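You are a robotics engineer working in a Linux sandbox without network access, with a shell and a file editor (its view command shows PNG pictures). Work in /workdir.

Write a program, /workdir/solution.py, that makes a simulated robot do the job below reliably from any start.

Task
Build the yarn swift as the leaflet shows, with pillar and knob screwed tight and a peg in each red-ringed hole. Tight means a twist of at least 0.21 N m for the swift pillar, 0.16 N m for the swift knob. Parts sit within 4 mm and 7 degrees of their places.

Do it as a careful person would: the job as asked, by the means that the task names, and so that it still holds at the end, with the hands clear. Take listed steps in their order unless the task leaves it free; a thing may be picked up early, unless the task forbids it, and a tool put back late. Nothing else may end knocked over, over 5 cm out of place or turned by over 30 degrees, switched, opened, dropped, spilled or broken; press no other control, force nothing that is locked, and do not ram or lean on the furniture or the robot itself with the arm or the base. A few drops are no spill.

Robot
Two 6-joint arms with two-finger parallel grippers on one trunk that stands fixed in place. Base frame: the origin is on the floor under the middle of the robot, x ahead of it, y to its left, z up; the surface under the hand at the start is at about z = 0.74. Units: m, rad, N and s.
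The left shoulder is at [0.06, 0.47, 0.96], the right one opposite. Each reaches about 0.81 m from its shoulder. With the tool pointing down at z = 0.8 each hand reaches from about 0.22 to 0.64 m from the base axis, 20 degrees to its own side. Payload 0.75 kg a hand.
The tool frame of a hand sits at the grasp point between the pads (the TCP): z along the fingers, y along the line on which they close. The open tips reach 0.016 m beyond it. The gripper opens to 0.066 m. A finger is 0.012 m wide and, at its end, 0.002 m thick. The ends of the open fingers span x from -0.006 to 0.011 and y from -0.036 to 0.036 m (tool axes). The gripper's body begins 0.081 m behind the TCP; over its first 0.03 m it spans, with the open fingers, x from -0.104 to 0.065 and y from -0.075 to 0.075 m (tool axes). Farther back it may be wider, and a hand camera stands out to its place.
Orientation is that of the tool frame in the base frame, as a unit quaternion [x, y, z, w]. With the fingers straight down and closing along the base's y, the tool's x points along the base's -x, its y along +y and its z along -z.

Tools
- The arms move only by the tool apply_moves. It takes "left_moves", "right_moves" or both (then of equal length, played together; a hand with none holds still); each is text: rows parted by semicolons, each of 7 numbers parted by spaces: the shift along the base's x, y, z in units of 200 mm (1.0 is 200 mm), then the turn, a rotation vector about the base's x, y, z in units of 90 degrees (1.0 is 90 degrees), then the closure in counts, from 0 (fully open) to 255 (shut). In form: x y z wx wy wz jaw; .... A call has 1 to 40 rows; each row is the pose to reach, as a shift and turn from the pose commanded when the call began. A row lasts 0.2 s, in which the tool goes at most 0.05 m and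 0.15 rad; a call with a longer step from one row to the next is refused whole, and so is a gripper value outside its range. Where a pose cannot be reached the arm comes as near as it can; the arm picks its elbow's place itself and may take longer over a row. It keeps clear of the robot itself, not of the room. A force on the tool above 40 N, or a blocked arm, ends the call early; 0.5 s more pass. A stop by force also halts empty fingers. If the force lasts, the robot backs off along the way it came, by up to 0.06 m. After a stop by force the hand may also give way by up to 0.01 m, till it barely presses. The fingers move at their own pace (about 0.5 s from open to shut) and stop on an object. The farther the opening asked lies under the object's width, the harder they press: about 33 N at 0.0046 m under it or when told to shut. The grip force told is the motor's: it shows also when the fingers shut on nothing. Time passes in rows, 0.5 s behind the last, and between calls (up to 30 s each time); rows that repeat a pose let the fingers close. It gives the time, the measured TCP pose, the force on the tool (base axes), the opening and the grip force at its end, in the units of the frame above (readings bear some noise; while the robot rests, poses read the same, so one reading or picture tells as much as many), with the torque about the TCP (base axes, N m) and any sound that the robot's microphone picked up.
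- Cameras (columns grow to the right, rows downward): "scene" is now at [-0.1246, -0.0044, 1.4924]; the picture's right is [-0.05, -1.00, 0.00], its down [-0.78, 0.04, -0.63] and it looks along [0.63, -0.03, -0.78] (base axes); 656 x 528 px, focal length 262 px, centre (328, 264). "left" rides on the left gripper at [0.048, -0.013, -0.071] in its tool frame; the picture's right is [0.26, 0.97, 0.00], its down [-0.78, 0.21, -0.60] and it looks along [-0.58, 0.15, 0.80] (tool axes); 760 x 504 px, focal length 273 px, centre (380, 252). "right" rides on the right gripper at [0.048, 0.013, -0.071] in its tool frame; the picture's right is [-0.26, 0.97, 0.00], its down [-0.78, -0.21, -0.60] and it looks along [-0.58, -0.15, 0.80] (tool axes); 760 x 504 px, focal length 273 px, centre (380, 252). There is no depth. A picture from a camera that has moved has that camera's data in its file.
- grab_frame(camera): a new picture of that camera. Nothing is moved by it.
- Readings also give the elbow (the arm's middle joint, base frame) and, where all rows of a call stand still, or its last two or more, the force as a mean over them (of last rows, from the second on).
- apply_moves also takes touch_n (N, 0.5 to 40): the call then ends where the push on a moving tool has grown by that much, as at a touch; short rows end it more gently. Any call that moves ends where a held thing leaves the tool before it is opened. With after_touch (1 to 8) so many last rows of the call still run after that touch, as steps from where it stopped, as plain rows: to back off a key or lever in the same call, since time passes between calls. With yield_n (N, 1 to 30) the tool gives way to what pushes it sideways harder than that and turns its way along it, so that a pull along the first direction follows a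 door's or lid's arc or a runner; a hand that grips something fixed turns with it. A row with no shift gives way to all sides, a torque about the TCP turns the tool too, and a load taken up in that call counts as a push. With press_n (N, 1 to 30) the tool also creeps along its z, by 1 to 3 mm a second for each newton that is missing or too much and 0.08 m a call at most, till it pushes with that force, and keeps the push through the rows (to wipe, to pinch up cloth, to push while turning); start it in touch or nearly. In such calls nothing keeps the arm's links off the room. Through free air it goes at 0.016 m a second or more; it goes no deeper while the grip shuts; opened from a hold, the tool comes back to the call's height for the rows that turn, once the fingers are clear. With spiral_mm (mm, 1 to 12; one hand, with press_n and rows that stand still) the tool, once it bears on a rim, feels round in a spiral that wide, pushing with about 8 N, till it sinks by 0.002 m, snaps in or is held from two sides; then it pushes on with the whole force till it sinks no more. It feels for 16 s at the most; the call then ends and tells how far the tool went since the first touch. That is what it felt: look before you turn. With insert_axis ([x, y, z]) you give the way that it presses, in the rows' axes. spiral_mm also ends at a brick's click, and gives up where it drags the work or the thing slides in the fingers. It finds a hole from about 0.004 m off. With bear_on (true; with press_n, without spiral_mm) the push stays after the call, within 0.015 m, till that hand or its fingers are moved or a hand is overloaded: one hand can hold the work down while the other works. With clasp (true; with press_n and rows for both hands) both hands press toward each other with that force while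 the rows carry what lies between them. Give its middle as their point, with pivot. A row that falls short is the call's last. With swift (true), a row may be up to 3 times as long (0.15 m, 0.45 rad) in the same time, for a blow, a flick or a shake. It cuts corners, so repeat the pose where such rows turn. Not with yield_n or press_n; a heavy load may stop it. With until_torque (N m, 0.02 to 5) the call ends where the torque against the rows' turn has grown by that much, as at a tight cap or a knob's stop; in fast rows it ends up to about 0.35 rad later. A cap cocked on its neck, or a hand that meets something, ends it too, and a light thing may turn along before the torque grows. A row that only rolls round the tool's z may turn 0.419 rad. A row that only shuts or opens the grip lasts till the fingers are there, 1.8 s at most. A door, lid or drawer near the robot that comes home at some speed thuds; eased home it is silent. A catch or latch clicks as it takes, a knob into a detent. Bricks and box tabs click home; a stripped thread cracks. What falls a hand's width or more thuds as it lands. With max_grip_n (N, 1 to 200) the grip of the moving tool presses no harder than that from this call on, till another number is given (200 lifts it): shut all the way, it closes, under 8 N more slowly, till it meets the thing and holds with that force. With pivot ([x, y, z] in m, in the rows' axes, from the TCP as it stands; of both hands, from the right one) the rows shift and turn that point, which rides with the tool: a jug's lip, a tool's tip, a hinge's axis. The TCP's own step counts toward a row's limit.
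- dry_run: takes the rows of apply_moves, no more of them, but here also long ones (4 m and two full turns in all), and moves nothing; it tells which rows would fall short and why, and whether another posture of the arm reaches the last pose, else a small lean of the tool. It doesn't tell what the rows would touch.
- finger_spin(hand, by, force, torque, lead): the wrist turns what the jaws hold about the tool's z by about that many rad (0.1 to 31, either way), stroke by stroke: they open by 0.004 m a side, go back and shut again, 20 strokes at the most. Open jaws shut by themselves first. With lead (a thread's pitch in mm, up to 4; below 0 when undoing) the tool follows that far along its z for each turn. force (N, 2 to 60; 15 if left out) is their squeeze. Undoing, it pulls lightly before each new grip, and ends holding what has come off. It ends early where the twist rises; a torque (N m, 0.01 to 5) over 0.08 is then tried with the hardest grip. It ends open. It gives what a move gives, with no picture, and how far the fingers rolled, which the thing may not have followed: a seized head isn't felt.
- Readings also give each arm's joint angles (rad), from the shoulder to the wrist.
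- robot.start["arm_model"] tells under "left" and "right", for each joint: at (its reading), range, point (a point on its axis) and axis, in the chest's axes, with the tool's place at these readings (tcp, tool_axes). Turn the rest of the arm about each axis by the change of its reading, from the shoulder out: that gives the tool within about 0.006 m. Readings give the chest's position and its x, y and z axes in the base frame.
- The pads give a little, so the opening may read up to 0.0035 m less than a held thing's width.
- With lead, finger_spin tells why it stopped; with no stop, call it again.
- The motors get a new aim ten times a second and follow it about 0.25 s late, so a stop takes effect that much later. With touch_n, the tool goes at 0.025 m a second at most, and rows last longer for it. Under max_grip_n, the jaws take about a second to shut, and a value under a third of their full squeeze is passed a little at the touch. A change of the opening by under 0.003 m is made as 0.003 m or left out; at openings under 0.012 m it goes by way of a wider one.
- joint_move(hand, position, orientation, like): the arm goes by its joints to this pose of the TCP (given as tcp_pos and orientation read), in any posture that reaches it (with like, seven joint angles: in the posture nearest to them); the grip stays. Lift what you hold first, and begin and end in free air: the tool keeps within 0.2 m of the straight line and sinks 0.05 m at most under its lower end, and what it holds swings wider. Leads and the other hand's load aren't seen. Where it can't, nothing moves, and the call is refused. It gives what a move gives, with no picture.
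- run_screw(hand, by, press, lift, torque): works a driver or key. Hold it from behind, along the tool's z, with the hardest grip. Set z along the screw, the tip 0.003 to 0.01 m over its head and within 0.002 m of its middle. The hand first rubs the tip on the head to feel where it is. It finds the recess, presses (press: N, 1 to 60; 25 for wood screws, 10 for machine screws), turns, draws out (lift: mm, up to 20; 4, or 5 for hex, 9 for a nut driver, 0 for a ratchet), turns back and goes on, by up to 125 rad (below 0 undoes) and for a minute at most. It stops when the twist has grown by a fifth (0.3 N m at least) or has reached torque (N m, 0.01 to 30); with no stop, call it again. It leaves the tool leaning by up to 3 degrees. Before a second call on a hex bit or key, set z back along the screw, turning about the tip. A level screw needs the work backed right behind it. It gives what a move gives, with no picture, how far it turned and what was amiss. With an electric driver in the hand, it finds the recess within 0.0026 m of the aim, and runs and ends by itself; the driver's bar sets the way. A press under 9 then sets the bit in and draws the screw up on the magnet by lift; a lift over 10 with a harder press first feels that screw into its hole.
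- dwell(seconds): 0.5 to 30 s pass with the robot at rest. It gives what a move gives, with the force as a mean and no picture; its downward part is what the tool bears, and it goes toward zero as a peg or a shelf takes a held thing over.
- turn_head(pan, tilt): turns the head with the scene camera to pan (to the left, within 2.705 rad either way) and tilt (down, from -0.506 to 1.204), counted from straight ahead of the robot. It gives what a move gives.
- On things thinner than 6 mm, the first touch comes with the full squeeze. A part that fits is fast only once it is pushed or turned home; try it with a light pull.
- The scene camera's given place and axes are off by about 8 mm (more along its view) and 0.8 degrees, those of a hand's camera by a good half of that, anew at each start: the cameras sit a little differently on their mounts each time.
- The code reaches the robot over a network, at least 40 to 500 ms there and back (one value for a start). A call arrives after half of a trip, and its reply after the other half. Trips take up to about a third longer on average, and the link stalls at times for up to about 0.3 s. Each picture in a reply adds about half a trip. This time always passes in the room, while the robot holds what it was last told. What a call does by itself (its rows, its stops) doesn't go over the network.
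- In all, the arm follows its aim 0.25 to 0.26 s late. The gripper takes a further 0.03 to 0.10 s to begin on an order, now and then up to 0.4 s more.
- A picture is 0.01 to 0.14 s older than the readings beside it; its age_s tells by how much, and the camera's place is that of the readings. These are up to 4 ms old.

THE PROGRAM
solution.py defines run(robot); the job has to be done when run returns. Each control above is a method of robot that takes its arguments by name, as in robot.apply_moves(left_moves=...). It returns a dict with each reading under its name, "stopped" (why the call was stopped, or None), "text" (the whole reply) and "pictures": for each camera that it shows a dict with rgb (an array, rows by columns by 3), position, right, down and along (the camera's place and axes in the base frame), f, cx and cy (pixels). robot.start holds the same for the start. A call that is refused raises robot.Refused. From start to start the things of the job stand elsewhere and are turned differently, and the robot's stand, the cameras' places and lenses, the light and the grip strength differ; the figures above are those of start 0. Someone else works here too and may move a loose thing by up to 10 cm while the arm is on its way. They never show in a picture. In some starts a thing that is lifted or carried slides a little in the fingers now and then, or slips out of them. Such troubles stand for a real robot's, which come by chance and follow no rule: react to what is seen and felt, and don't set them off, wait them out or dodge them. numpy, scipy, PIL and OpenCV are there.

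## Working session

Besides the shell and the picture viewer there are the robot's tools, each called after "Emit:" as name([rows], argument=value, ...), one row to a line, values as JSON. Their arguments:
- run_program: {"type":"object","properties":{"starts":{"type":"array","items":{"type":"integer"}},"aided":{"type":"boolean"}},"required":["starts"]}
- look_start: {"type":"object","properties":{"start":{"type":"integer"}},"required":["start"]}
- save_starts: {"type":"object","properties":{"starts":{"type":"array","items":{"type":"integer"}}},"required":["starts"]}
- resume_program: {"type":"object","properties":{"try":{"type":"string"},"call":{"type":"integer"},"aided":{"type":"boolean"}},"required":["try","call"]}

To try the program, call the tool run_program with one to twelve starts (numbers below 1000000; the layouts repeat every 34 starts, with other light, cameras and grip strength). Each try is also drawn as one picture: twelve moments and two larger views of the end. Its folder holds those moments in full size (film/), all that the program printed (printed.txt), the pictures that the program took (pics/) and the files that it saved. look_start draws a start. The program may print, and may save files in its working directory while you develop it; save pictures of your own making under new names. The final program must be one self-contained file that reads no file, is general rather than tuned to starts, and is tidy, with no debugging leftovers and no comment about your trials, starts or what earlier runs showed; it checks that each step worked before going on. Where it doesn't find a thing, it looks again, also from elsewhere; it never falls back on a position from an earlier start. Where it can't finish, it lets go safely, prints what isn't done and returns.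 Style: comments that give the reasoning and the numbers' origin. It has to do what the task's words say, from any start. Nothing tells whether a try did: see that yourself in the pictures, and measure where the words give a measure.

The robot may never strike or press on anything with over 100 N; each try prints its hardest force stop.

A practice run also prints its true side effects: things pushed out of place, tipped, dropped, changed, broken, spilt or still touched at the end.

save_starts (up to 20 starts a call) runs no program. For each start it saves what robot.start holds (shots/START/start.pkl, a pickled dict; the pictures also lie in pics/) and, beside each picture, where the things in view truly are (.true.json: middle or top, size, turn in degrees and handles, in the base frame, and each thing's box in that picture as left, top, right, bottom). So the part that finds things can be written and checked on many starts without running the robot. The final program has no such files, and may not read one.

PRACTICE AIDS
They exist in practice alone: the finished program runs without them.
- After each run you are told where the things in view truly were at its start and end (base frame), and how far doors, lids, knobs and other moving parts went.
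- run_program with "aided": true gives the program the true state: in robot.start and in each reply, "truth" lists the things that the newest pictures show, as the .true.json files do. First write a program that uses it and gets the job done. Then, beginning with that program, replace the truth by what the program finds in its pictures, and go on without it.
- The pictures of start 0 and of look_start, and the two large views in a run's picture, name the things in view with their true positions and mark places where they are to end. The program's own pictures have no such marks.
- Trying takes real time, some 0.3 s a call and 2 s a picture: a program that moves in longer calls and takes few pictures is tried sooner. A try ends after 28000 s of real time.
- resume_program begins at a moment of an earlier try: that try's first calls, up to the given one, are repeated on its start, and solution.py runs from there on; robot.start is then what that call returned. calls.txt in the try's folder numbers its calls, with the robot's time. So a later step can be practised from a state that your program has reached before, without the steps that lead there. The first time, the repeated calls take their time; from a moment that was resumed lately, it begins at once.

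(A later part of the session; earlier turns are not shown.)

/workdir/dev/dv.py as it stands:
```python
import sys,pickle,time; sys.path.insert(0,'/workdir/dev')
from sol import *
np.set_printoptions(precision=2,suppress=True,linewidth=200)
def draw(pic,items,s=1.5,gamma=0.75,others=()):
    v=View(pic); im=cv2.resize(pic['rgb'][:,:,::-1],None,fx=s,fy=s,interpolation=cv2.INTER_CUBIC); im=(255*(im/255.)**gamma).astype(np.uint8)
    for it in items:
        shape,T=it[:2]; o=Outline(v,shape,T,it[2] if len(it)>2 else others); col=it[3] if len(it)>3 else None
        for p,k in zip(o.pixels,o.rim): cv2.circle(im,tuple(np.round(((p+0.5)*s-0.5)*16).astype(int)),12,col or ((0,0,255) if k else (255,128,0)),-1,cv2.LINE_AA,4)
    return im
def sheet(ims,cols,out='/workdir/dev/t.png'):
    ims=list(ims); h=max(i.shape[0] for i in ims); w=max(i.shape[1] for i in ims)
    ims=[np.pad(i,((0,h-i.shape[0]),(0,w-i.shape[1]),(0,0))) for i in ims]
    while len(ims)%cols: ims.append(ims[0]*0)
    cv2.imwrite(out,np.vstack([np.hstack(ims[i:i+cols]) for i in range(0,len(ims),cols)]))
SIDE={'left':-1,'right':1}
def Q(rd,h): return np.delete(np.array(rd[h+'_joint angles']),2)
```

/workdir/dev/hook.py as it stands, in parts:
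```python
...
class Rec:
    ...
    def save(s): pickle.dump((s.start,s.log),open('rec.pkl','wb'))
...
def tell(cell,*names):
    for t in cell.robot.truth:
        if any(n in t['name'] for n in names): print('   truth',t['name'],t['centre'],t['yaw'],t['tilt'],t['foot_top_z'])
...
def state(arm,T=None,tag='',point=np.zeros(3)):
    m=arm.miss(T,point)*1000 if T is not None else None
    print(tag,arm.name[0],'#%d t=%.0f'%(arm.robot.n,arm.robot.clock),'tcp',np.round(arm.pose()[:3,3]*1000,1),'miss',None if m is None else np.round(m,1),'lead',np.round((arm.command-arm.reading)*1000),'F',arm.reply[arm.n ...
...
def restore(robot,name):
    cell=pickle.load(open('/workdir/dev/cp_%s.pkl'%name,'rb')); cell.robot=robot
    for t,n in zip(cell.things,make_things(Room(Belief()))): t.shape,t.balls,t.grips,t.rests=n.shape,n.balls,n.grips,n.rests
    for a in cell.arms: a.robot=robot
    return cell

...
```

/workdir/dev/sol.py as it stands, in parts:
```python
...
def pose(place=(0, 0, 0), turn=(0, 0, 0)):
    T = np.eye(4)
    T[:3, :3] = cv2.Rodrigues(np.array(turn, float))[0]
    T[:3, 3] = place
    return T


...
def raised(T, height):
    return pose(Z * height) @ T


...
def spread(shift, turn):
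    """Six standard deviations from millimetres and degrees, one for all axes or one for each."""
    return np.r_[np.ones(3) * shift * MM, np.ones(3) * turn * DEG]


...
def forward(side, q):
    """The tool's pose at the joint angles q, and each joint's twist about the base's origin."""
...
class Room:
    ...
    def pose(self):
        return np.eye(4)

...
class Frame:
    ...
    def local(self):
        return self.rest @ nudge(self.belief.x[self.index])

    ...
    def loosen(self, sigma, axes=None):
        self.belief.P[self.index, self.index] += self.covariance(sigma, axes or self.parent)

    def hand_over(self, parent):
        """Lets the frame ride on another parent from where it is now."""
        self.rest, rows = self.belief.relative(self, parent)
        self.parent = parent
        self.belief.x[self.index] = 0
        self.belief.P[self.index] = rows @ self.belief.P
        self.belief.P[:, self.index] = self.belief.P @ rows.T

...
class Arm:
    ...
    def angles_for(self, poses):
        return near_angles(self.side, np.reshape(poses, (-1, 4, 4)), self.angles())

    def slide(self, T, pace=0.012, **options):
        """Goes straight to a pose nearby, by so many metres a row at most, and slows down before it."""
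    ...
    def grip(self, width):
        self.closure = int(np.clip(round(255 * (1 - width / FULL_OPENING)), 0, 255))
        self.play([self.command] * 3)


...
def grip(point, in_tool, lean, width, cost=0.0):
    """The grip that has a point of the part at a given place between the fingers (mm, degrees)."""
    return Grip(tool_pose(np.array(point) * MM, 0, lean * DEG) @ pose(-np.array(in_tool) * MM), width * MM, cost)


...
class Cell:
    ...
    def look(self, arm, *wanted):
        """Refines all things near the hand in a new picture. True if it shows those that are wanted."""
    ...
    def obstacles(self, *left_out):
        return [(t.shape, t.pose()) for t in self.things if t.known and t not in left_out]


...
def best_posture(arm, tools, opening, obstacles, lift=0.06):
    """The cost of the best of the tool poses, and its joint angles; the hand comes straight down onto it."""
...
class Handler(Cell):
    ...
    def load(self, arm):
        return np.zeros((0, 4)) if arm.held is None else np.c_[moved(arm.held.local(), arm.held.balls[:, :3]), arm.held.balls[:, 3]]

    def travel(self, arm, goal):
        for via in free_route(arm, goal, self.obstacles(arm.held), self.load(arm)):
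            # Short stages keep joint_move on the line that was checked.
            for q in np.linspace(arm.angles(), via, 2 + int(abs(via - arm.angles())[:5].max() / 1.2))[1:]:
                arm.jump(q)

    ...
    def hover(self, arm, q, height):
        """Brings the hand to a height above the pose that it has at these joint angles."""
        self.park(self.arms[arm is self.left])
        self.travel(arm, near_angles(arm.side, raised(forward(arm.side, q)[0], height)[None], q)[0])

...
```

Emit:
resume_program(try="023_start5", call=315, aided=true)

```text
start 5: the program crashed; ended at 581 s after 97 calls; force stops 0; side effects: none; picture: runs/024_start5/film.png
truly, at the start (base frame, m): studded swift foot middle [0.387, -0.013, 0.757], turned 89.0 degrees; cross foot middle [0.462, -0.479, 0.751], turned 20.0 degrees; bearing ring middle [0.302, 0.141, 0.744], turned 3.0 degrees; swift arm middle [0.434, -0.327, 0.749], turned 2.0 degrees; swift arm middle [0.472, -0.384, 0.749], turned 0.0 degrees; yarn peg middle [0.4, 0.383, 0.793], turned -68.0 degrees; yarn peg middle [0.419, 0.336, 0.793], turned -68.0 degrees; yarn peg middle [0.437, 0.29, 0.793], turned -68.0 degrees; yarn peg middle [0.456, 0.243, 0.793], turned -68.0 degrees; swift pillar middle [0.306, 0.346, 0.756], turned -113.0 degrees; swift knob middle [0.454, 0.146, 0.752], turned -117.0 degrees; peg block middle [0.428, 0.313, 0.75], turned -68.0 degrees; leaflet middle [0.692, 0.068, 0.873], turned -84.0 degrees
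truly, at the end (base frame, m): studded swift foot middle [0.377, -0.056, 0.757], turned 89.0 degrees; cross foot middle [0.378, -0.057, 0.751], turned 179.0 degrees; swift arm middle [0.377, -0.057, 0.83], turned -126.0 degrees; swift arm middle [0.377, -0.057, 0.83], turned -34.0 degrees; yarn peg middle [0.4, 0.383, 0.793], turned -68.0 degrees; yarn peg middle [0.419, 0.336, 0.793], turned -68.0 degrees; yarn peg middle [0.437, 0.29, 0.793], turned -68.0 degrees; yarn peg middle [0.456, 0.243, 0.793], turned -68.0 degrees; swift pillar middle [0.377, -0.056, 0.807], turned -113.0 degrees; swift knob middle [0.379, -0.018, 0.774], turned -145.0 degrees; leaflet middle [0.692, 0.068, 0.873], turned -84.0 degrees; peg block middle [0.428, 0.313, 0.75], turned -68.0 degrees
/91 z2.2 d4.4
== checkpoint k after call 385
>> bring #385 t=539 left T[383.  -1. 840.] z[-0.  0.  1.] 0.052000000000000005 2.8
   look 388 l lower 86/74/95 z1.2 d0.8 | upper 87/85/94 z0.5 d0.0 | foot 93/89/90 z0.8 d0.2 | cross 94/92/87 z0.4 d0.1 | pillar 67/60/100 z0.2 d0.1 | **knob 72/49/74 z0.3 d0.1 | p3 100/97/85 z0.6 d0.9 | knob 75/52/73 z0.4 d0.2
   look 390 l lower 95/88/86 z1.1 d0.4 | upper 94/90/82 z1.2 d0.1 | foot 85/70/98 z1.1 d0.1 | cross 97/95/98 z0.7 d0.2 | **block 100/0/99 z0.3 d0.1 | knob 75/55/78 z0.4 d0.1
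near l #396 t=558 tcp [382.2   2.7 872.5] miss [-0.6  0.3 -1.9  1.7  0.8 -1.3] lead [ 7. -3. -4. -3. -4.  3.] F [-0.4, 1.4, 5.5] T [0.08, 0.1, -0.01] w 0.0263
down l #397 t=560 tcp [382.7  -0.3 871.8] miss [ -1.2   3.6 -16.3  15.1   7.4  -2.2] lead [ 0.  3.  2. -2. -1. -4.] F [-0.9, 0.4, 8.4] T [0.06, 0.08, 0.0] w 0.0263
   truth studded swift foot [0.382, -0.003, 0.757] 83.0 0 [0.74, 0.774]
   truth swift knob [0.383, -0.004, 0.864] 20.0 9 [0.849, 0.879]
rolled False 0.06 l #403 t=568 tcp [386.2   9.8 859.6] miss None lead [15. -8. -2.  7. -4. -9.] F [1.1, 2.1, 4.6] T [0.05, 0.05, 0.05] w 0.0263
   truth studded swift foot [0.382, -0.013, 0.757] 80.0 0 [0.74, 0.774]
   truth swift knob [0.387, 0.007, 0.853] 79.0 42 [0.835, 0.872]
   look 412 l **lower 12/10/59 z1.3 d1.0 | **upper 7/6/60 z0.6 d1.0 | **foot 8/8/6 z1.4 d2.2 | **cross 12/0/0 z0.3 d0.7 | **knob 24/15/9 z3.3 d7.6 | **foot 14/14/2 z2.4 d12.7 | **knob 25/16/9 z1.4 d7.7
Traceback (most recent call last):
  File "solution.py", line 5, in run
    try: go(robot)
         ~~^^^^^^^
  File "solution.py", line 16, in go
    screw(c,a,c.knob,p,pose(Z*.078),.012,.005,.018+.006)
    ~~~~~^^^^^^^^^^^^^^^^^^^^^^^^^^^^^^^^^^^^^^^^^^^^^^^
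  File "/workdir/dev/ex.py", line 35, in screw
    idle=c.regrip(a,p,level); h=p.local()[2,3]-place[2,3]; state(a,None,'regrip idle %.3f h %.2f'%(idle,h*1000))
  File "/workdir/dev/sol.py", line 1207, in regrip
    self.require(arm, thing.root(), thing)
    ~~~~~~~~~~~~^^^^^^^^^^^^^^^^^^^^^^^^^^
  File "/workdir/dev/sol.py", line 933, in require
    raise Trouble(f"the {arm.name} camera does not show the {' and the '.join(t.name for t in wanted)} as expected")
sol.Trouble: the left camera does not show the studded foot and the knob as expected
```

```bash
cd /workdir; cat runs/024_start5/printed.txt | cut -c1-200 | head -190
```

```text
>> take #315 t=0 right lower arm grip(lean 0 at [34.  0. 22.])
   look 320 r lower 99/97/90 z1.2 d0.9 | upper 97/90/86 z0.8 d0.3
   look 322 r lower 99/97/91 z0.9 d0.3 | upper 98/96/84 z1.2 d0.2
   look 327 r lower 97/88/91 z0.3 d0.3 | upper 97/94/79 z1.5 d0.6
>> bring #327 t=455 right T[382.  -2. 821.] z[-0.  0.  1.] 0.07050000000000001 None
   look 330 r lower 97/94/90 z0.4 d0.1 | foot 96/94/98 z1.0 d1.6 | cross 99/96/99 z0.8 d0.4 | ring 100/96/100 z0.9 d0.3
   look 332 r lower 95/90/90 z0.3 d0.0 | foot 96/95/99 z1.0 d0.4 | cross 100/96/99 z1.4 d0.4
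near r #333 t=463 tcp [404.5 -28.4 876.3] miss [-0.2  0.3 -0.2 -0.4  0.  -0.2] lead [  1. -12.  -4.  -2.  -0.   2.] F [0.8, 1.7, 1.5] T [-0.05, 0.03, -0.04] w 0.0291
sunk to -0.000495424949698342
down r #338 t=472 tcp [404.8 -27.8 842.1] miss [-0.6 -0.5  0.5 -2.9  1.9  1.2] lead [  6. -11.  -2.  -2.  -1.   0.] F [3.1, 4.2, 7.8] T [0.0, 0.24, 0.04] w 0.0291
worked to -0.000495424949698342
down r #338 t=472 tcp [404.8 -27.8 842.1] miss [-0.6 -0.5  0.5 -2.9  1.9  1.2] lead [  6. -11.  -2.  -2.  -1.   0.] F [3.1, 4.2, 7.8] T [0.0, 0.24, 0.04] w 0.0291
   look 339 r lower 99/98/91 z0.8 d0.1 | foot 93/89/99 z0.9 d0.5 | cross 99/95/99 z1.7 d0.2 | pillar 91/89/99 z1.1 d0.3
looked r #339 t=472 tcp [404.9 -27.5 842.4] miss [-0.3 -0.7  0.2 -5.6  2.6  1. ] lead [  6. -11.  -2.  -2.  -1.   0.] F [3.1, 4.2, 7.8] T [0.0, 0.24, 0.04] w 0.0291
   look 343 r lower 97/97/85 z2.2 d1.5 | foot 96/95/98 z1.4 d0.8 | cross 99/96/99 z0.9 d0.3 | pillar 68/61/99 z0.8 d0.2
lower arm at [383.2  -0.6 821.1] yaw 129.1 tilt 0.2 [ 0.52 -0.12 58.9 ]
   truth studded swift foot [0.382, -0.003, 0.757] 83.0 0 [0.74, 0.774]
   truth swift arm [0.382, -0.002, 0.83] -51.0 0 [0.821, 0.839]
   truth swift arm [0.472, -0.384, 0.749] 0.0 180 [0.74, 0.758]
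== checkpoint i after call 343
>> take #343 t=478 right upper arm grip(lean 0 at [-30.   0.  22.])
   look 347 r upper 97/90/90 z0.8 d0.8
   look 349 r upper 91/80/91 z2.3 d0.9
   look 353 r upper 87/72/92 z0.4 d0.3
>> bring #353 t=492 right T[383.  -1. 821.] z[0. 0. 1.] 0.0615 None
   look 356 r upper 84/70/94 z0.7 d0.1 | lower 98/98/86 z2.0 d1.8 | foot 98/97/89 z1.4 d0.6 | cross 99/97/85 z0.7 d0.1
   look 358 r upper 84/70/93 z0.4 d0.1 | lower 99/98/85 z1.2 d0.6 | foot 98/95/91 z0.9 d0.3 | cross 96/84/89 z0.4 d0.1
near r #364 t=507 tcp [361.6 -17.5 868. ] miss [-1.3 -1.9 -1.  -8.8  4.3  0.2] lead [  1. -27.  -8.   1.   0.   1.] F [2.0, 2.4, -1.7] T [-0.09, 0.07, 0.02] w 0.0291
sunk to -0.00030112539558446727
down r #367 t=513 tcp [360.7 -19.8 842.3] miss [-0.5  0.6  0.3 -0.6  2.5  5.7] lead [  1. -10.  -2.   3.  -4.  -0.] F [1.8, 2.2, 7.2] T [-0.01, 0.0, 0.01] w 0.0291
worked to -0.00030112539558446727
down r #367 t=513 tcp [360.7 -19.8 842.3] miss [-0.5  0.6  0.3 -0.6  2.5  5.7] lead [  1. -10.  -2.   3.  -4.  -0.] F [1.8, 2.2, 7.2] T [-0.01, 0.0, 0.01] w 0.0291
   look 368 r lower 97/61/99 z0.7 d0.7 | upper 84/63/94 z0.5 d0.0 | foot 98/97/89 z0.6 d0.2 | **cross 97/0/84 z0.5 d0.1 | pillar 95/90/100 z0.4 d0.1
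looked r #368 t=513 tcp [360.7 -19.7 842.5] miss [-0.3  0.1  0.1 -1.   2.3  4.5] lead [  1. -10.  -2.   3.  -4.  -0.] F [1.8, 2.2, 7.2] T [-0.01, 0.0, 0.01] w 0.0291
   look 372 r lower 92/91/91 z1.0 d0.5 | upper 98/95/94 z0.7 d0.1 | foot 97/93/89 z1.4 d0.5 | cross 94/90/90 z0.6 d0.2 | pillar 81/73/100 z0.4 d0.1
upper arm at [383.6  -1.3 821.3] yaw -141.1 tilt 0.1 [-0.08  0.01  0.  ]
   truth studded swift foot [0.382, -0.003, 0.757] 83.0 0 [0.74, 0.774]
   truth swift arm [0.382, -0.002, 0.83] -51.0 0 [0.821, 0.839]
   truth swift arm [0.382, -0.002, 0.83] 38.0 180 [0.821, 0.839]
== checkpoint j after call 372
>> take #372 t=519 left knob grip(lean 0 at [-0.  0. 21.])
   look 378 l lower 100/92/96 z0.2 d0.1 | upper 98/95/95 z0.3 d0.1 | foot 83/75/99 z2.5 d1.1 | **cross 95/0/100 z0.8 d0.3 | block 96/96/96 z1.0 d0.5 | **p4 47/43/81 z1.0 d1.1 | knob 97/95/92 z0.8 d0.3
   look 380 l lower 94/73/81 z0.6 d0.2 | upper 92/79/82 z0.6 d0.2 | foot 78/71/99 z2.0 d0.5 | block 99/97/96 z0.7 d0.2 | p4 62/51/96 z0.7 d0.9 | knob 90/84/95 z1.4 d0.4
   look 385 l lower 100/88/92 z0.2 d0.1 | upper 98/90/91 z0.3 d0.1 | foot 86/79/99 z1.8 d0.3 | **cross 99/0/98 z0.6 d0.2 | block 98/97/96 z0.8 d0.3 | **p4 55/44/95 z0.4 d0.1 | **knob 54/51/96 z1.9 d1.
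== checkpoint k after call 385
>> bring #385 t=539 left T[383.  -1. 840.] z[-0.  0.  1.] 0.052000000000000005 2.8
   look 388 l lower 86/74/95 z1.2 d0.8 | upper 87/85/94 z0.5 d0.0 | foot 93/89/90 z0.8 d0.2 | cross 94/92/87 z0.4 d0.1 | pillar 67/60/100 z0.2 d0.1 | **knob 72/49/74 z0.3 d0.1 | p3 100/97/85 z0.6 d0.9
   look 390 l lower 95/88/86 z1.1 d0.4 | upper 94/90/82 z1.2 d0.1 | foot 85/70/98 z1.1 d0.1 | cross 97/95/98 z0.7 d0.2 | **block 100/0/99 z0.3 d0.1 | knob 75/55/78 z0.4 d0.1
near l #396 t=558 tcp [382.2   2.7 872.5] miss [-0.6  0.3 -1.9  1.7  0.8 -1.3] lead [ 7. -3. -4. -3. -4.  3.] F [-0.4, 1.4, 5.5] T [0.08, 0.1, -0.01] w 0.0263
down l #397 t=560 tcp [382.7  -0.3 871.8] miss [ -1.2   3.6 -16.3  15.1   7.4  -2.2] lead [ 0.  3.  2. -2. -1. -4.] F [-0.9, 0.4, 8.4] T [0.06, 0.08, 0.0] w 0.0263
   truth studded swift foot [0.382, -0.003, 0.757] 83.0 0 [0.74, 0.774]
   truth swift knob [0.383, -0.004, 0.864] 20.0 9 [0.849, 0.879]
rolled False 0.06 l #403 t=568 tcp [386.2   9.8 859.6] miss None lead [15. -8. -2.  7. -4. -9.] F [1.1, 2.1, 4.6] T [0.05, 0.05, 0.05] w 0.0263
   truth studded swift foot [0.382, -0.013, 0.757] 80.0 0 [0.74, 0.774]
   truth swift knob [0.387, 0.007, 0.853] 79.0 42 [0.835, 0.872]
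   look 412 l **lower 12/10/59 z1.3 d1.0 | **upper 7/6/60 z0.6 d1.0 | **foot 8/8/6 z1.4 d2.2 | **cross 12/0/0 z0.3 d0.7 | **knob 24/15/9 z3.3 d7.6 | **foot 14/14/2 z2.4 d12.7 | **knob 25/16/9 z1.4 d7.
Traceback (most recent call last):
  File "solution.py", line 5, in run
    try: go(robot)
         ~~^^^^^^^
  File "solution.py", line 16, in go
    screw(c,a,c.knob,p,pose(Z*.078),.012,.005,.018+.006)
    ~~~~~^^^^^^^^^^^^^^^^^^^^^^^^^^^^^^^^^^^^^^^^^^^^^^^
  File "/workdir/dev/ex.py", line 35, in screw
    idle=c.regrip(a,p,level); h=p.local()[2,3]-place[2,3]; state(a,None,'regrip idle %.3f h %.2f'%(idle,h*1000))
  File "/workdir/dev/sol.py", line 1207, in regrip
    self.require(arm, thing.root(), thing)
    ~~~~~~~~~~~~^^^^^^^^^^^^^^^^^^^^^^^^^^
  File "/workdir/dev/sol.py", line 933, in require
    raise Trouble(f"the {arm.name} camera does not show the {' and the '.join(t.name for t in wanted)} as expected")
sol.Trouble: the left camera does not show the studded foot and the knob as expected
```

```bash
cd /workdir/dev; python3 - <<'E'
import pickle,cv2,numpy as np
start,log=pickle.load(open('/workdir/runs/024_start5/rec.pkl','rb'))
ims=[]
for k in (380,385,390):
    p=log[k-316][2]['pictures']['left']['rgb'][:,:,::-1]
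    o=cv2.imread('/workdir/runs/024_start5/ov/%d.jpg'%k)
    a=cv2.resize(p[130:310,280:460],None,fx=3.5,fy=3.5,interpolation=cv2.INTER_CUBIC); a=(255*(a/255.)**.65).astype(np.uint8)
    b=cv2.resize(o[162:387,350:575],(630,630),interpolation=cv2.INTER_CUBIC)
    ims.append(np.vstack([a,b]))
cv2.imwrite('t.png',np.hstack(ims))
E
```

```text
(no output)
```

View /workdir/dev/t.png

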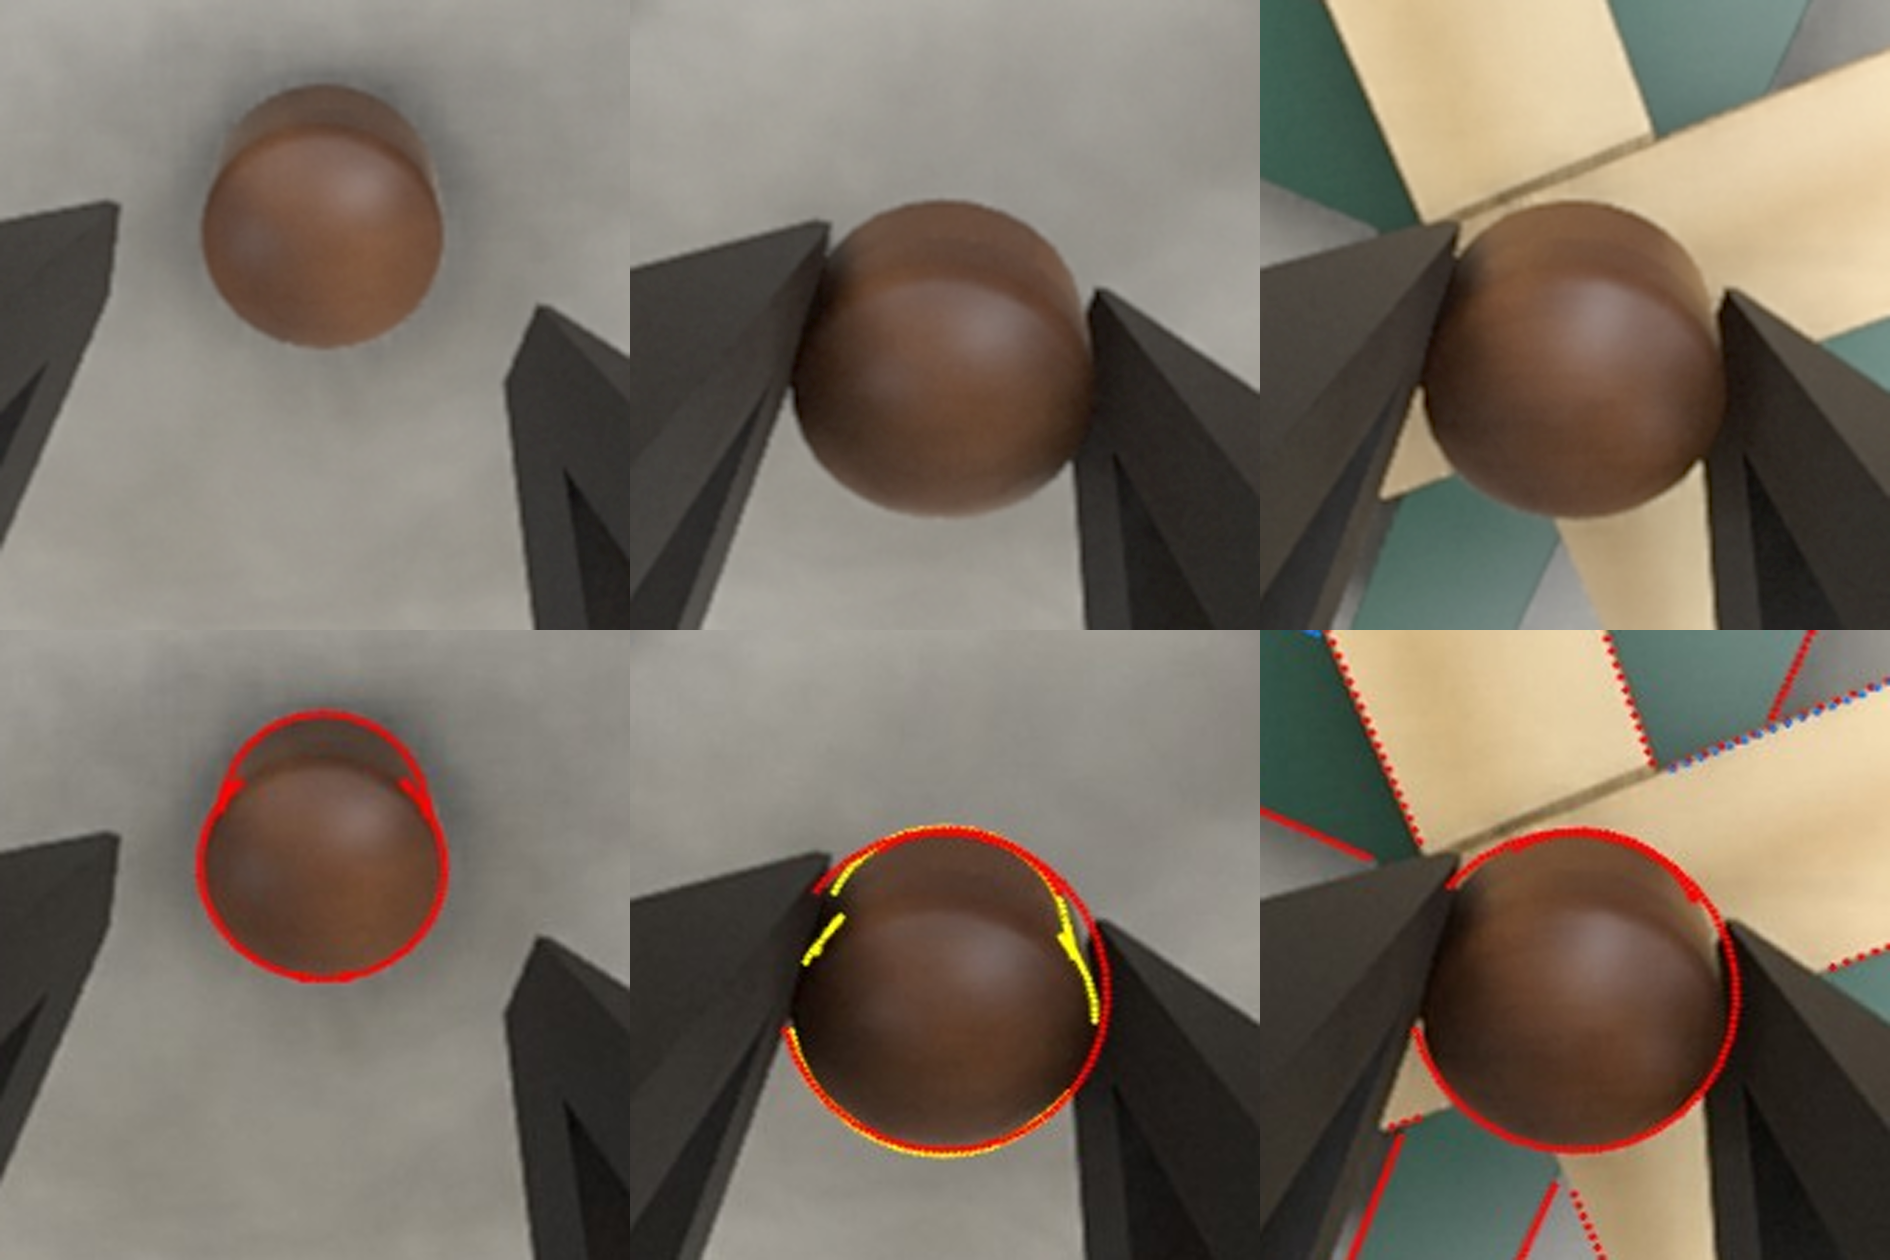

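```bash
cd /workdir; cat > solution.py <<'E'
import sys; sys.path.insert(0,'/workdir/dev')
from ex import *
def run(robot):
    robot=Rec(robot); robot.n=372
    try: go(robot)
    finally: robot.save()
def go(robot):
    c=restore(robot,'j'); a=c.left; out=[]
    def snap(t): 
        c.look(a); out.append((t.name,robot.pic,inv(a.camera.pose())@t.pose(),inv(a.camera.local()),a.width,[(o.name,inv(a.camera.pose())@o.pose()) for o in c.things if o.known and o is not t])); pickle.dump(out,open('snaps.pkl','wb'))
    k=c.knob; a.grip(.066)
    for lean,h in ((0,.02),(25,.012),(45,.012)):
        G=grip((0,0,14),(3,0,14.7+h*1000),lean,50)
        cost,q=best_posture(a,k.pose()@k.spins@G.tool,.066,c.obstacles()); print(lean,cost)
        if q is None: continue
        c.hover(a,q,.06); a.slide(forward(a.side,q)[0]); snap(k); a.slide(raised(a.pose(),.06))
    p=c.pegs[0]; G=p.grips[0]; opening=.031
    _,q=best_posture(a,p.pose()@p.spins@G.tool,opening,c.obstacles(p)); tool=inv(p.pose())@forward(a.side,q)[0]
    a.grip(opening); c.hover(a,q,.06); snap(p); a.slide(raised(p.pose()@tool,.025)); snap(p); a.slide(p.pose()@tool); snap(p)
    a.grip(0); print('width',a.width); a.held=p; p.hand_over(a); p.loosen(spread((1, 2, 1), (1.5, 2, 3))); snap(p)
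    for _ in range(3): a.slide(raised(a.pose(),.012),learn=False); state(a,None,'up'); snap(p); tell(c,'peg')
    c.travel(a,a.angles_for(pose([-.03,.1,.03])@a.pose())[0]); snap(p)
E
```

```text
(no output)
```

Emit:
resume_program(try="024_start5", call=372, aided=true)

```text
start 5: the program ran to its end; ended at 590 s after 42 calls; force stops 0; side effects: swift peg1 is still touched; picture: runs/025_start5/film.png
truly, at the start (base frame, m): studded swift foot middle [0.387, -0.013, 0.757], turned 89.0 degrees; cross foot middle [0.462, -0.479, 0.751], turned 20.0 degrees; bearing ring middle [0.302, 0.141, 0.744], turned 3.0 degrees; swift arm middle [0.434, -0.327, 0.749], turned 2.0 degrees; swift arm middle [0.472, -0.384, 0.749], turned 0.0 degrees; yarn peg middle [0.4, 0.383, 0.793], turned -68.0 degrees; yarn peg middle [0.419, 0.336, 0.793], turned -68.0 degrees; yarn peg middle [0.437, 0.29, 0.793], turned -68.0 degrees; yarn peg middle [0.456, 0.243, 0.793], turned -68.0 degrees; swift pillar middle [0.306, 0.346, 0.756], turned -113.0 degrees; swift knob middle [0.454, 0.146, 0.752], turned -117.0 degrees; peg block middle [0.428, 0.313, 0.75], turned -68.0 degrees; leaflet middle [0.692, 0.068, 0.873], turned -84.0 degrees
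truly, at the end (base frame, m): studded swift foot middle [0.382, -0.003, 0.757], turned 83.0 degrees; cross foot middle [0.382, -0.003, 0.751], turned 174.0 degrees; bearing ring middle [0.382, -0.003, 0.816], turned 17.0 degrees; swift arm middle [0.382, -0.002, 0.83], turned -51.0 degrees; swift arm middle [0.382, -0.002, 0.83], turned 38.0 degrees; yarn peg middle [0.365, 0.479, 0.856], turned -69.0 degrees; yarn peg middle [0.419, 0.336, 0.793], turned -68.0 degrees; yarn peg middle [0.437, 0.29, 0.793], turned -68.0 degrees; yarn peg middle [0.456, 0.243, 0.793], turned -68.0 degrees; swift pillar middle [0.382, -0.003, 0.807], turned -118.0 degrees; swift knob middle [0.454, 0.146, 0.752], turned -117.0 degrees; peg block middle [0.428, 0.313, 0.75], turned -68.0 degrees
7/95 z0.8 d0.1 | block 98/94/73 z1.6 d0.7 | p4 67/58/99 z1.3 d0.3 | **knob 41/39/53 z0.8 d0.2
   look 400 l block 97/82/98 z1.9 d1.6 | p1 73/71/95 z1.4 d1.0 | p2 76/63/96 z0.8 d0.8 | p3 89/58/96 z0.4 d0.1 | **p4 100/24/88 z0.6 d0.3 | knob 86/87/89 z0.7 d0.4
   look 402 l block 94/92/99 z2.1 d1.2 | p1 70/72/90 z1.4 d0.5 | p2 74/69/90 z1.0 d0.3 | **p3 100/17/78 z0.5 d0.2 | **knob 67/59/42 z0.5 d0.2
   look 404 l block 93/92/99 z0.9 d0.2 | p1 70/73/75 z1.0 d0.4 | p2 69/63/91 z0.9 d0.2
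width 0.0146
   look 406 l block 89/79/98 z1.5 d0.3 | p1 72/64/65 z2.1 d2.3 | p2 100/74/83 z0.7 d0.0 | **knob 64/53/22 z0.1 d0.1
up l #407 t=583 tcp [396.4 388.2 816.8] miss None lead [ -1. -22.  -4.   3.  -8.   3.] F [1.9, -0.4, -3.4] T [0.08, 0.0, 0.06] w 0.0146
   look 408 l block 90/87/99 z1.6 d0.3 | p1 77/73/72 z2.3 d0.7 | p2 78/70/90 z0.2 d0.0 | knob 70/83/63 z0.2 d0.1
   truth yarn peg [0.401, 0.383, 0.807] -68.0 0 [0.757, 0.856]
   truth yarn peg [0.419, 0.336, 0.793] -68.0 0 [0.744, 0.843]
   truth yarn peg [0.437, 0.29, 0.793] -68.0 0 [0.744, 0.843]
   truth yarn peg [0.456, 0.243, 0.793] -68.0 0 [0.744, 0.843]
   truth peg block [0.428, 0.313, 0.75] -68.0 0 [0.74, 0.76]
up l #409 t=585 tcp [396.7 388.3 831. ] miss None lead [ -1. -18. -10.   1.  -7.   0.] F [-0.2, -0.2, -2.8] T [0.06, -0.03, 0.05] w 0.0146
   look 410 l block 100/98/99 z1.4 d0.3 | p1 71/71/64 z0.7 d0.2 | p2 70/67/91 z0.3 d0.1 | **p3 88/34/91 z0.2 d0.1 | knob 77/75/78 z0.5 d0.2
   truth yarn peg [0.401, 0.383, 0.82] -68.0 1 [0.771, 0.87]
   truth yarn peg [0.419, 0.336, 0.793] -68.0 0 [0.744, 0.843]
   truth yarn peg [0.437, 0.29, 0.793] -68.0 0 [0.744, 0.843]
   truth yarn peg [0.456, 0.243, 0.793] -68.0 0 [0.744, 0.843]
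   truth peg block [0.428, 0.313, 0.75] -68.0 0 [0.74, 0.76]
up l #411 t=587 tcp [396.1 388.3 844.4] miss None lead [ -2. -18. -12.   4.  -7.   1.] F [-0.2, -0.3, -3.0] T [0.04, -0.04, 0.04] w 0.0146
   look 412 l p1 63/60/64 z0.6 d0.2 | block 98/96/99 z1.3 d0.3 | **p2 59/58/91 z0.3 d0.1 | **p3 77/37/94 z0.4 d0.1 | **p4 100/24/93 z0.2 d0.1 | knob 72/78/93 z0.3 d0.2
   truth yarn peg [0.401, 0.383, 0.834] -68.0 1 [0.784, 0.884]
   truth yarn peg [0.419, 0.336, 0.793] -68.0 0 [0.744, 0.843]
   truth yarn peg [0.437, 0.29, 0.793] -68.0 0 [0.744, 0.843]
   truth yarn peg [0.456, 0.243, 0.793] -68.0 0 [0.744, 0.843]
   truth peg block [0.428, 0.313, 0.75] -68.0 0 [0.74, 0.76]
   look 414 l **p1 59/54/66 z0.7 d0.1 | block 99/97/96 z1.3 d1.5 | p2 79/52/89 z0.6 d0.3 | **p3 86/12/87 z0.1 d0.0
```

```bash
cd /workdir; cat runs/025_start5/printed.txt | cut -c1-200 | head -60; cd dev; python3 - <<'E'
import pickle,cv2,numpy as np
from dv import *
S=pickle.load(open('/workdir/runs/025_start5/snaps.pkl','rb'))
sheet([(255*(s[1]['rgb'][:,130:630,::-1]/255.)**.7).astype(np.uint8) for s in S],4)
E
```

```text
0 0.34313902587018424
   look 378 l lower 81/73/86 z0.8 d0.8 | upper 80/64/86 z0.4 d0.1 | block 98/84/93 z1.0 d0.7 | foot 98/96/99 z3.5 d1.6 | cross 99/97/98 z2.2 d0.6 | knob 89/85/95 z1.5 d0.5
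25 0.4787331909404394
   look 383 l upper 97/94/96 z0.6 d0.7 | lower 100/89/96 z0.1 d0.1 | foot 84/67/83 z2.4 d1.1 | cross 100/91/98 z0.9 d0.3 | block 89/72/95 z0.9 d0.4 | p4 94/87/87 z1.5 d1.9 | p3 62/63/95 z0.9 d1.1 | **
45 0.9779942954597431
   look 391 l lower 97/89/81 z1.2 d1.4 | upper 96/93/80 z0.7 d0.2 | foot 74/64/95 z2.0 d0.8 | cross 100/87/95 z0.8 d0.1 | block 98/94/73 z1.6 d0.7 | p4 67/58/99 z1.3 d0.3 | **knob 41/39/53 z0.8 d0.2
   look 400 l block 97/82/98 z1.9 d1.6 | p1 73/71/95 z1.4 d1.0 | p2 76/63/96 z0.8 d0.8 | p3 89/58/96 z0.4 d0.1 | **p4 100/24/88 z0.6 d0.3 | knob 86/87/89 z0.7 d0.4
   look 402 l block 94/92/99 z2.1 d1.2 | p1 70/72/90 z1.4 d0.5 | p2 74/69/90 z1.0 d0.3 | **p3 100/17/78 z0.5 d0.2 | **knob 67/59/42 z0.5 d0.2
   look 404 l block 93/92/99 z0.9 d0.2 | p1 70/73/75 z1.0 d0.4 | p2 69/63/91 z0.9 d0.2
width 0.0146
   look 406 l block 89/79/98 z1.5 d0.3 | p1 72/64/65 z2.1 d2.3 | p2 100/74/83 z0.7 d0.0 | **knob 64/53/22 z0.1 d0.1
up l #407 t=583 tcp [396.4 388.2 816.8] miss None lead [ -1. -22.  -4.   3.  -8.   3.] F [1.9, -0.4, -3.4] T [0.08, 0.0, 0.06] w 0.0146
   look 408 l block 90/87/99 z1.6 d0.3 | p1 77/73/72 z2.3 d0.7 | p2 78/70/90 z0.2 d0.0 | knob 70/83/63 z0.2 d0.1
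   truth yarn peg [0.401, 0.383, 0.807] -68.0 0 [0.757, 0.856]
   truth yarn peg [0.419, 0.336, 0.793] -68.0 0 [0.744, 0.843]
   truth yarn peg [0.437, 0.29, 0.793] -68.0 0 [0.744, 0.843]
   truth yarn peg [0.456, 0.243, 0.793] -68.0 0 [0.744, 0.843]
   truth peg block [0.428, 0.313, 0.75] -68.0 0 [0.74, 0.76]
up l #409 t=585 tcp [396.7 388.3 831. ] miss None lead [ -1. -18. -10.   1.  -7.   0.] F [-0.2, -0.2, -2.8] T [0.06, -0.03, 0.05] w 0.0146
   look 410 l block 100/98/99 z1.4 d0.3 | p1 71/71/64 z0.7 d0.2 | p2 70/67/91 z0.3 d0.1 | **p3 88/34/91 z0.2 d0.1 | knob 77/75/78 z0.5 d0.2
   truth yarn peg [0.401, 0.383, 0.82] -68.0 1 [0.771, 0.87]
   truth yarn peg [0.419, 0.336, 0.793] -68.0 0 [0.744, 0.843]
   truth yarn peg [0.437, 0.29, 0.793] -68.0 0 [0.744, 0.843]
   truth yarn peg [0.456, 0.243, 0.793] -68.0 0 [0.744, 0.843]
   truth peg block [0.428, 0.313, 0.75] -68.0 0 [0.74, 0.76]
up l #411 t=587 tcp [396.1 388.3 844.4] miss None lead [ -2. -18. -12.   4.  -7.   1.] F [-0.2, -0.3, -3.0] T [0.04, -0.04, 0.04] w 0.0146
   look 412 l p1 63/60/64 z0.6 d0.2 | block 98/96/99 z1.3 d0.3 | **p2 59/58/91 z0.3 d0.1 | **p3 77/37/94 z0.4 d0.1 | **p4 100/24/93 z0.2 d0.1 | knob 72/78/93 z0.3 d0.2
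   truth yarn peg [0.401, 0.383, 0.834] -68.0 1 [0.784, 0.884]
   truth yarn peg [0.419, 0.336, 0.793] -68.0 0 [0.744, 0.843]
   truth yarn peg [0.437, 0.29, 0.793] -68.0 0 [0.744, 0.843]
   truth yarn peg [0.456, 0.243, 0.793] -68.0 0 [0.744, 0.843]
   truth peg block [0.428, 0.313, 0.75] -68.0 0 [0.74, 0.76]
   look 414 l **p1 59/54/66 z0.7 d0.1 | block 99/97/96 z1.3 d1.5 | p2 79/52/89 z0.6 d0.3 | **p3 86/12/87 z0.1 d0.0
```

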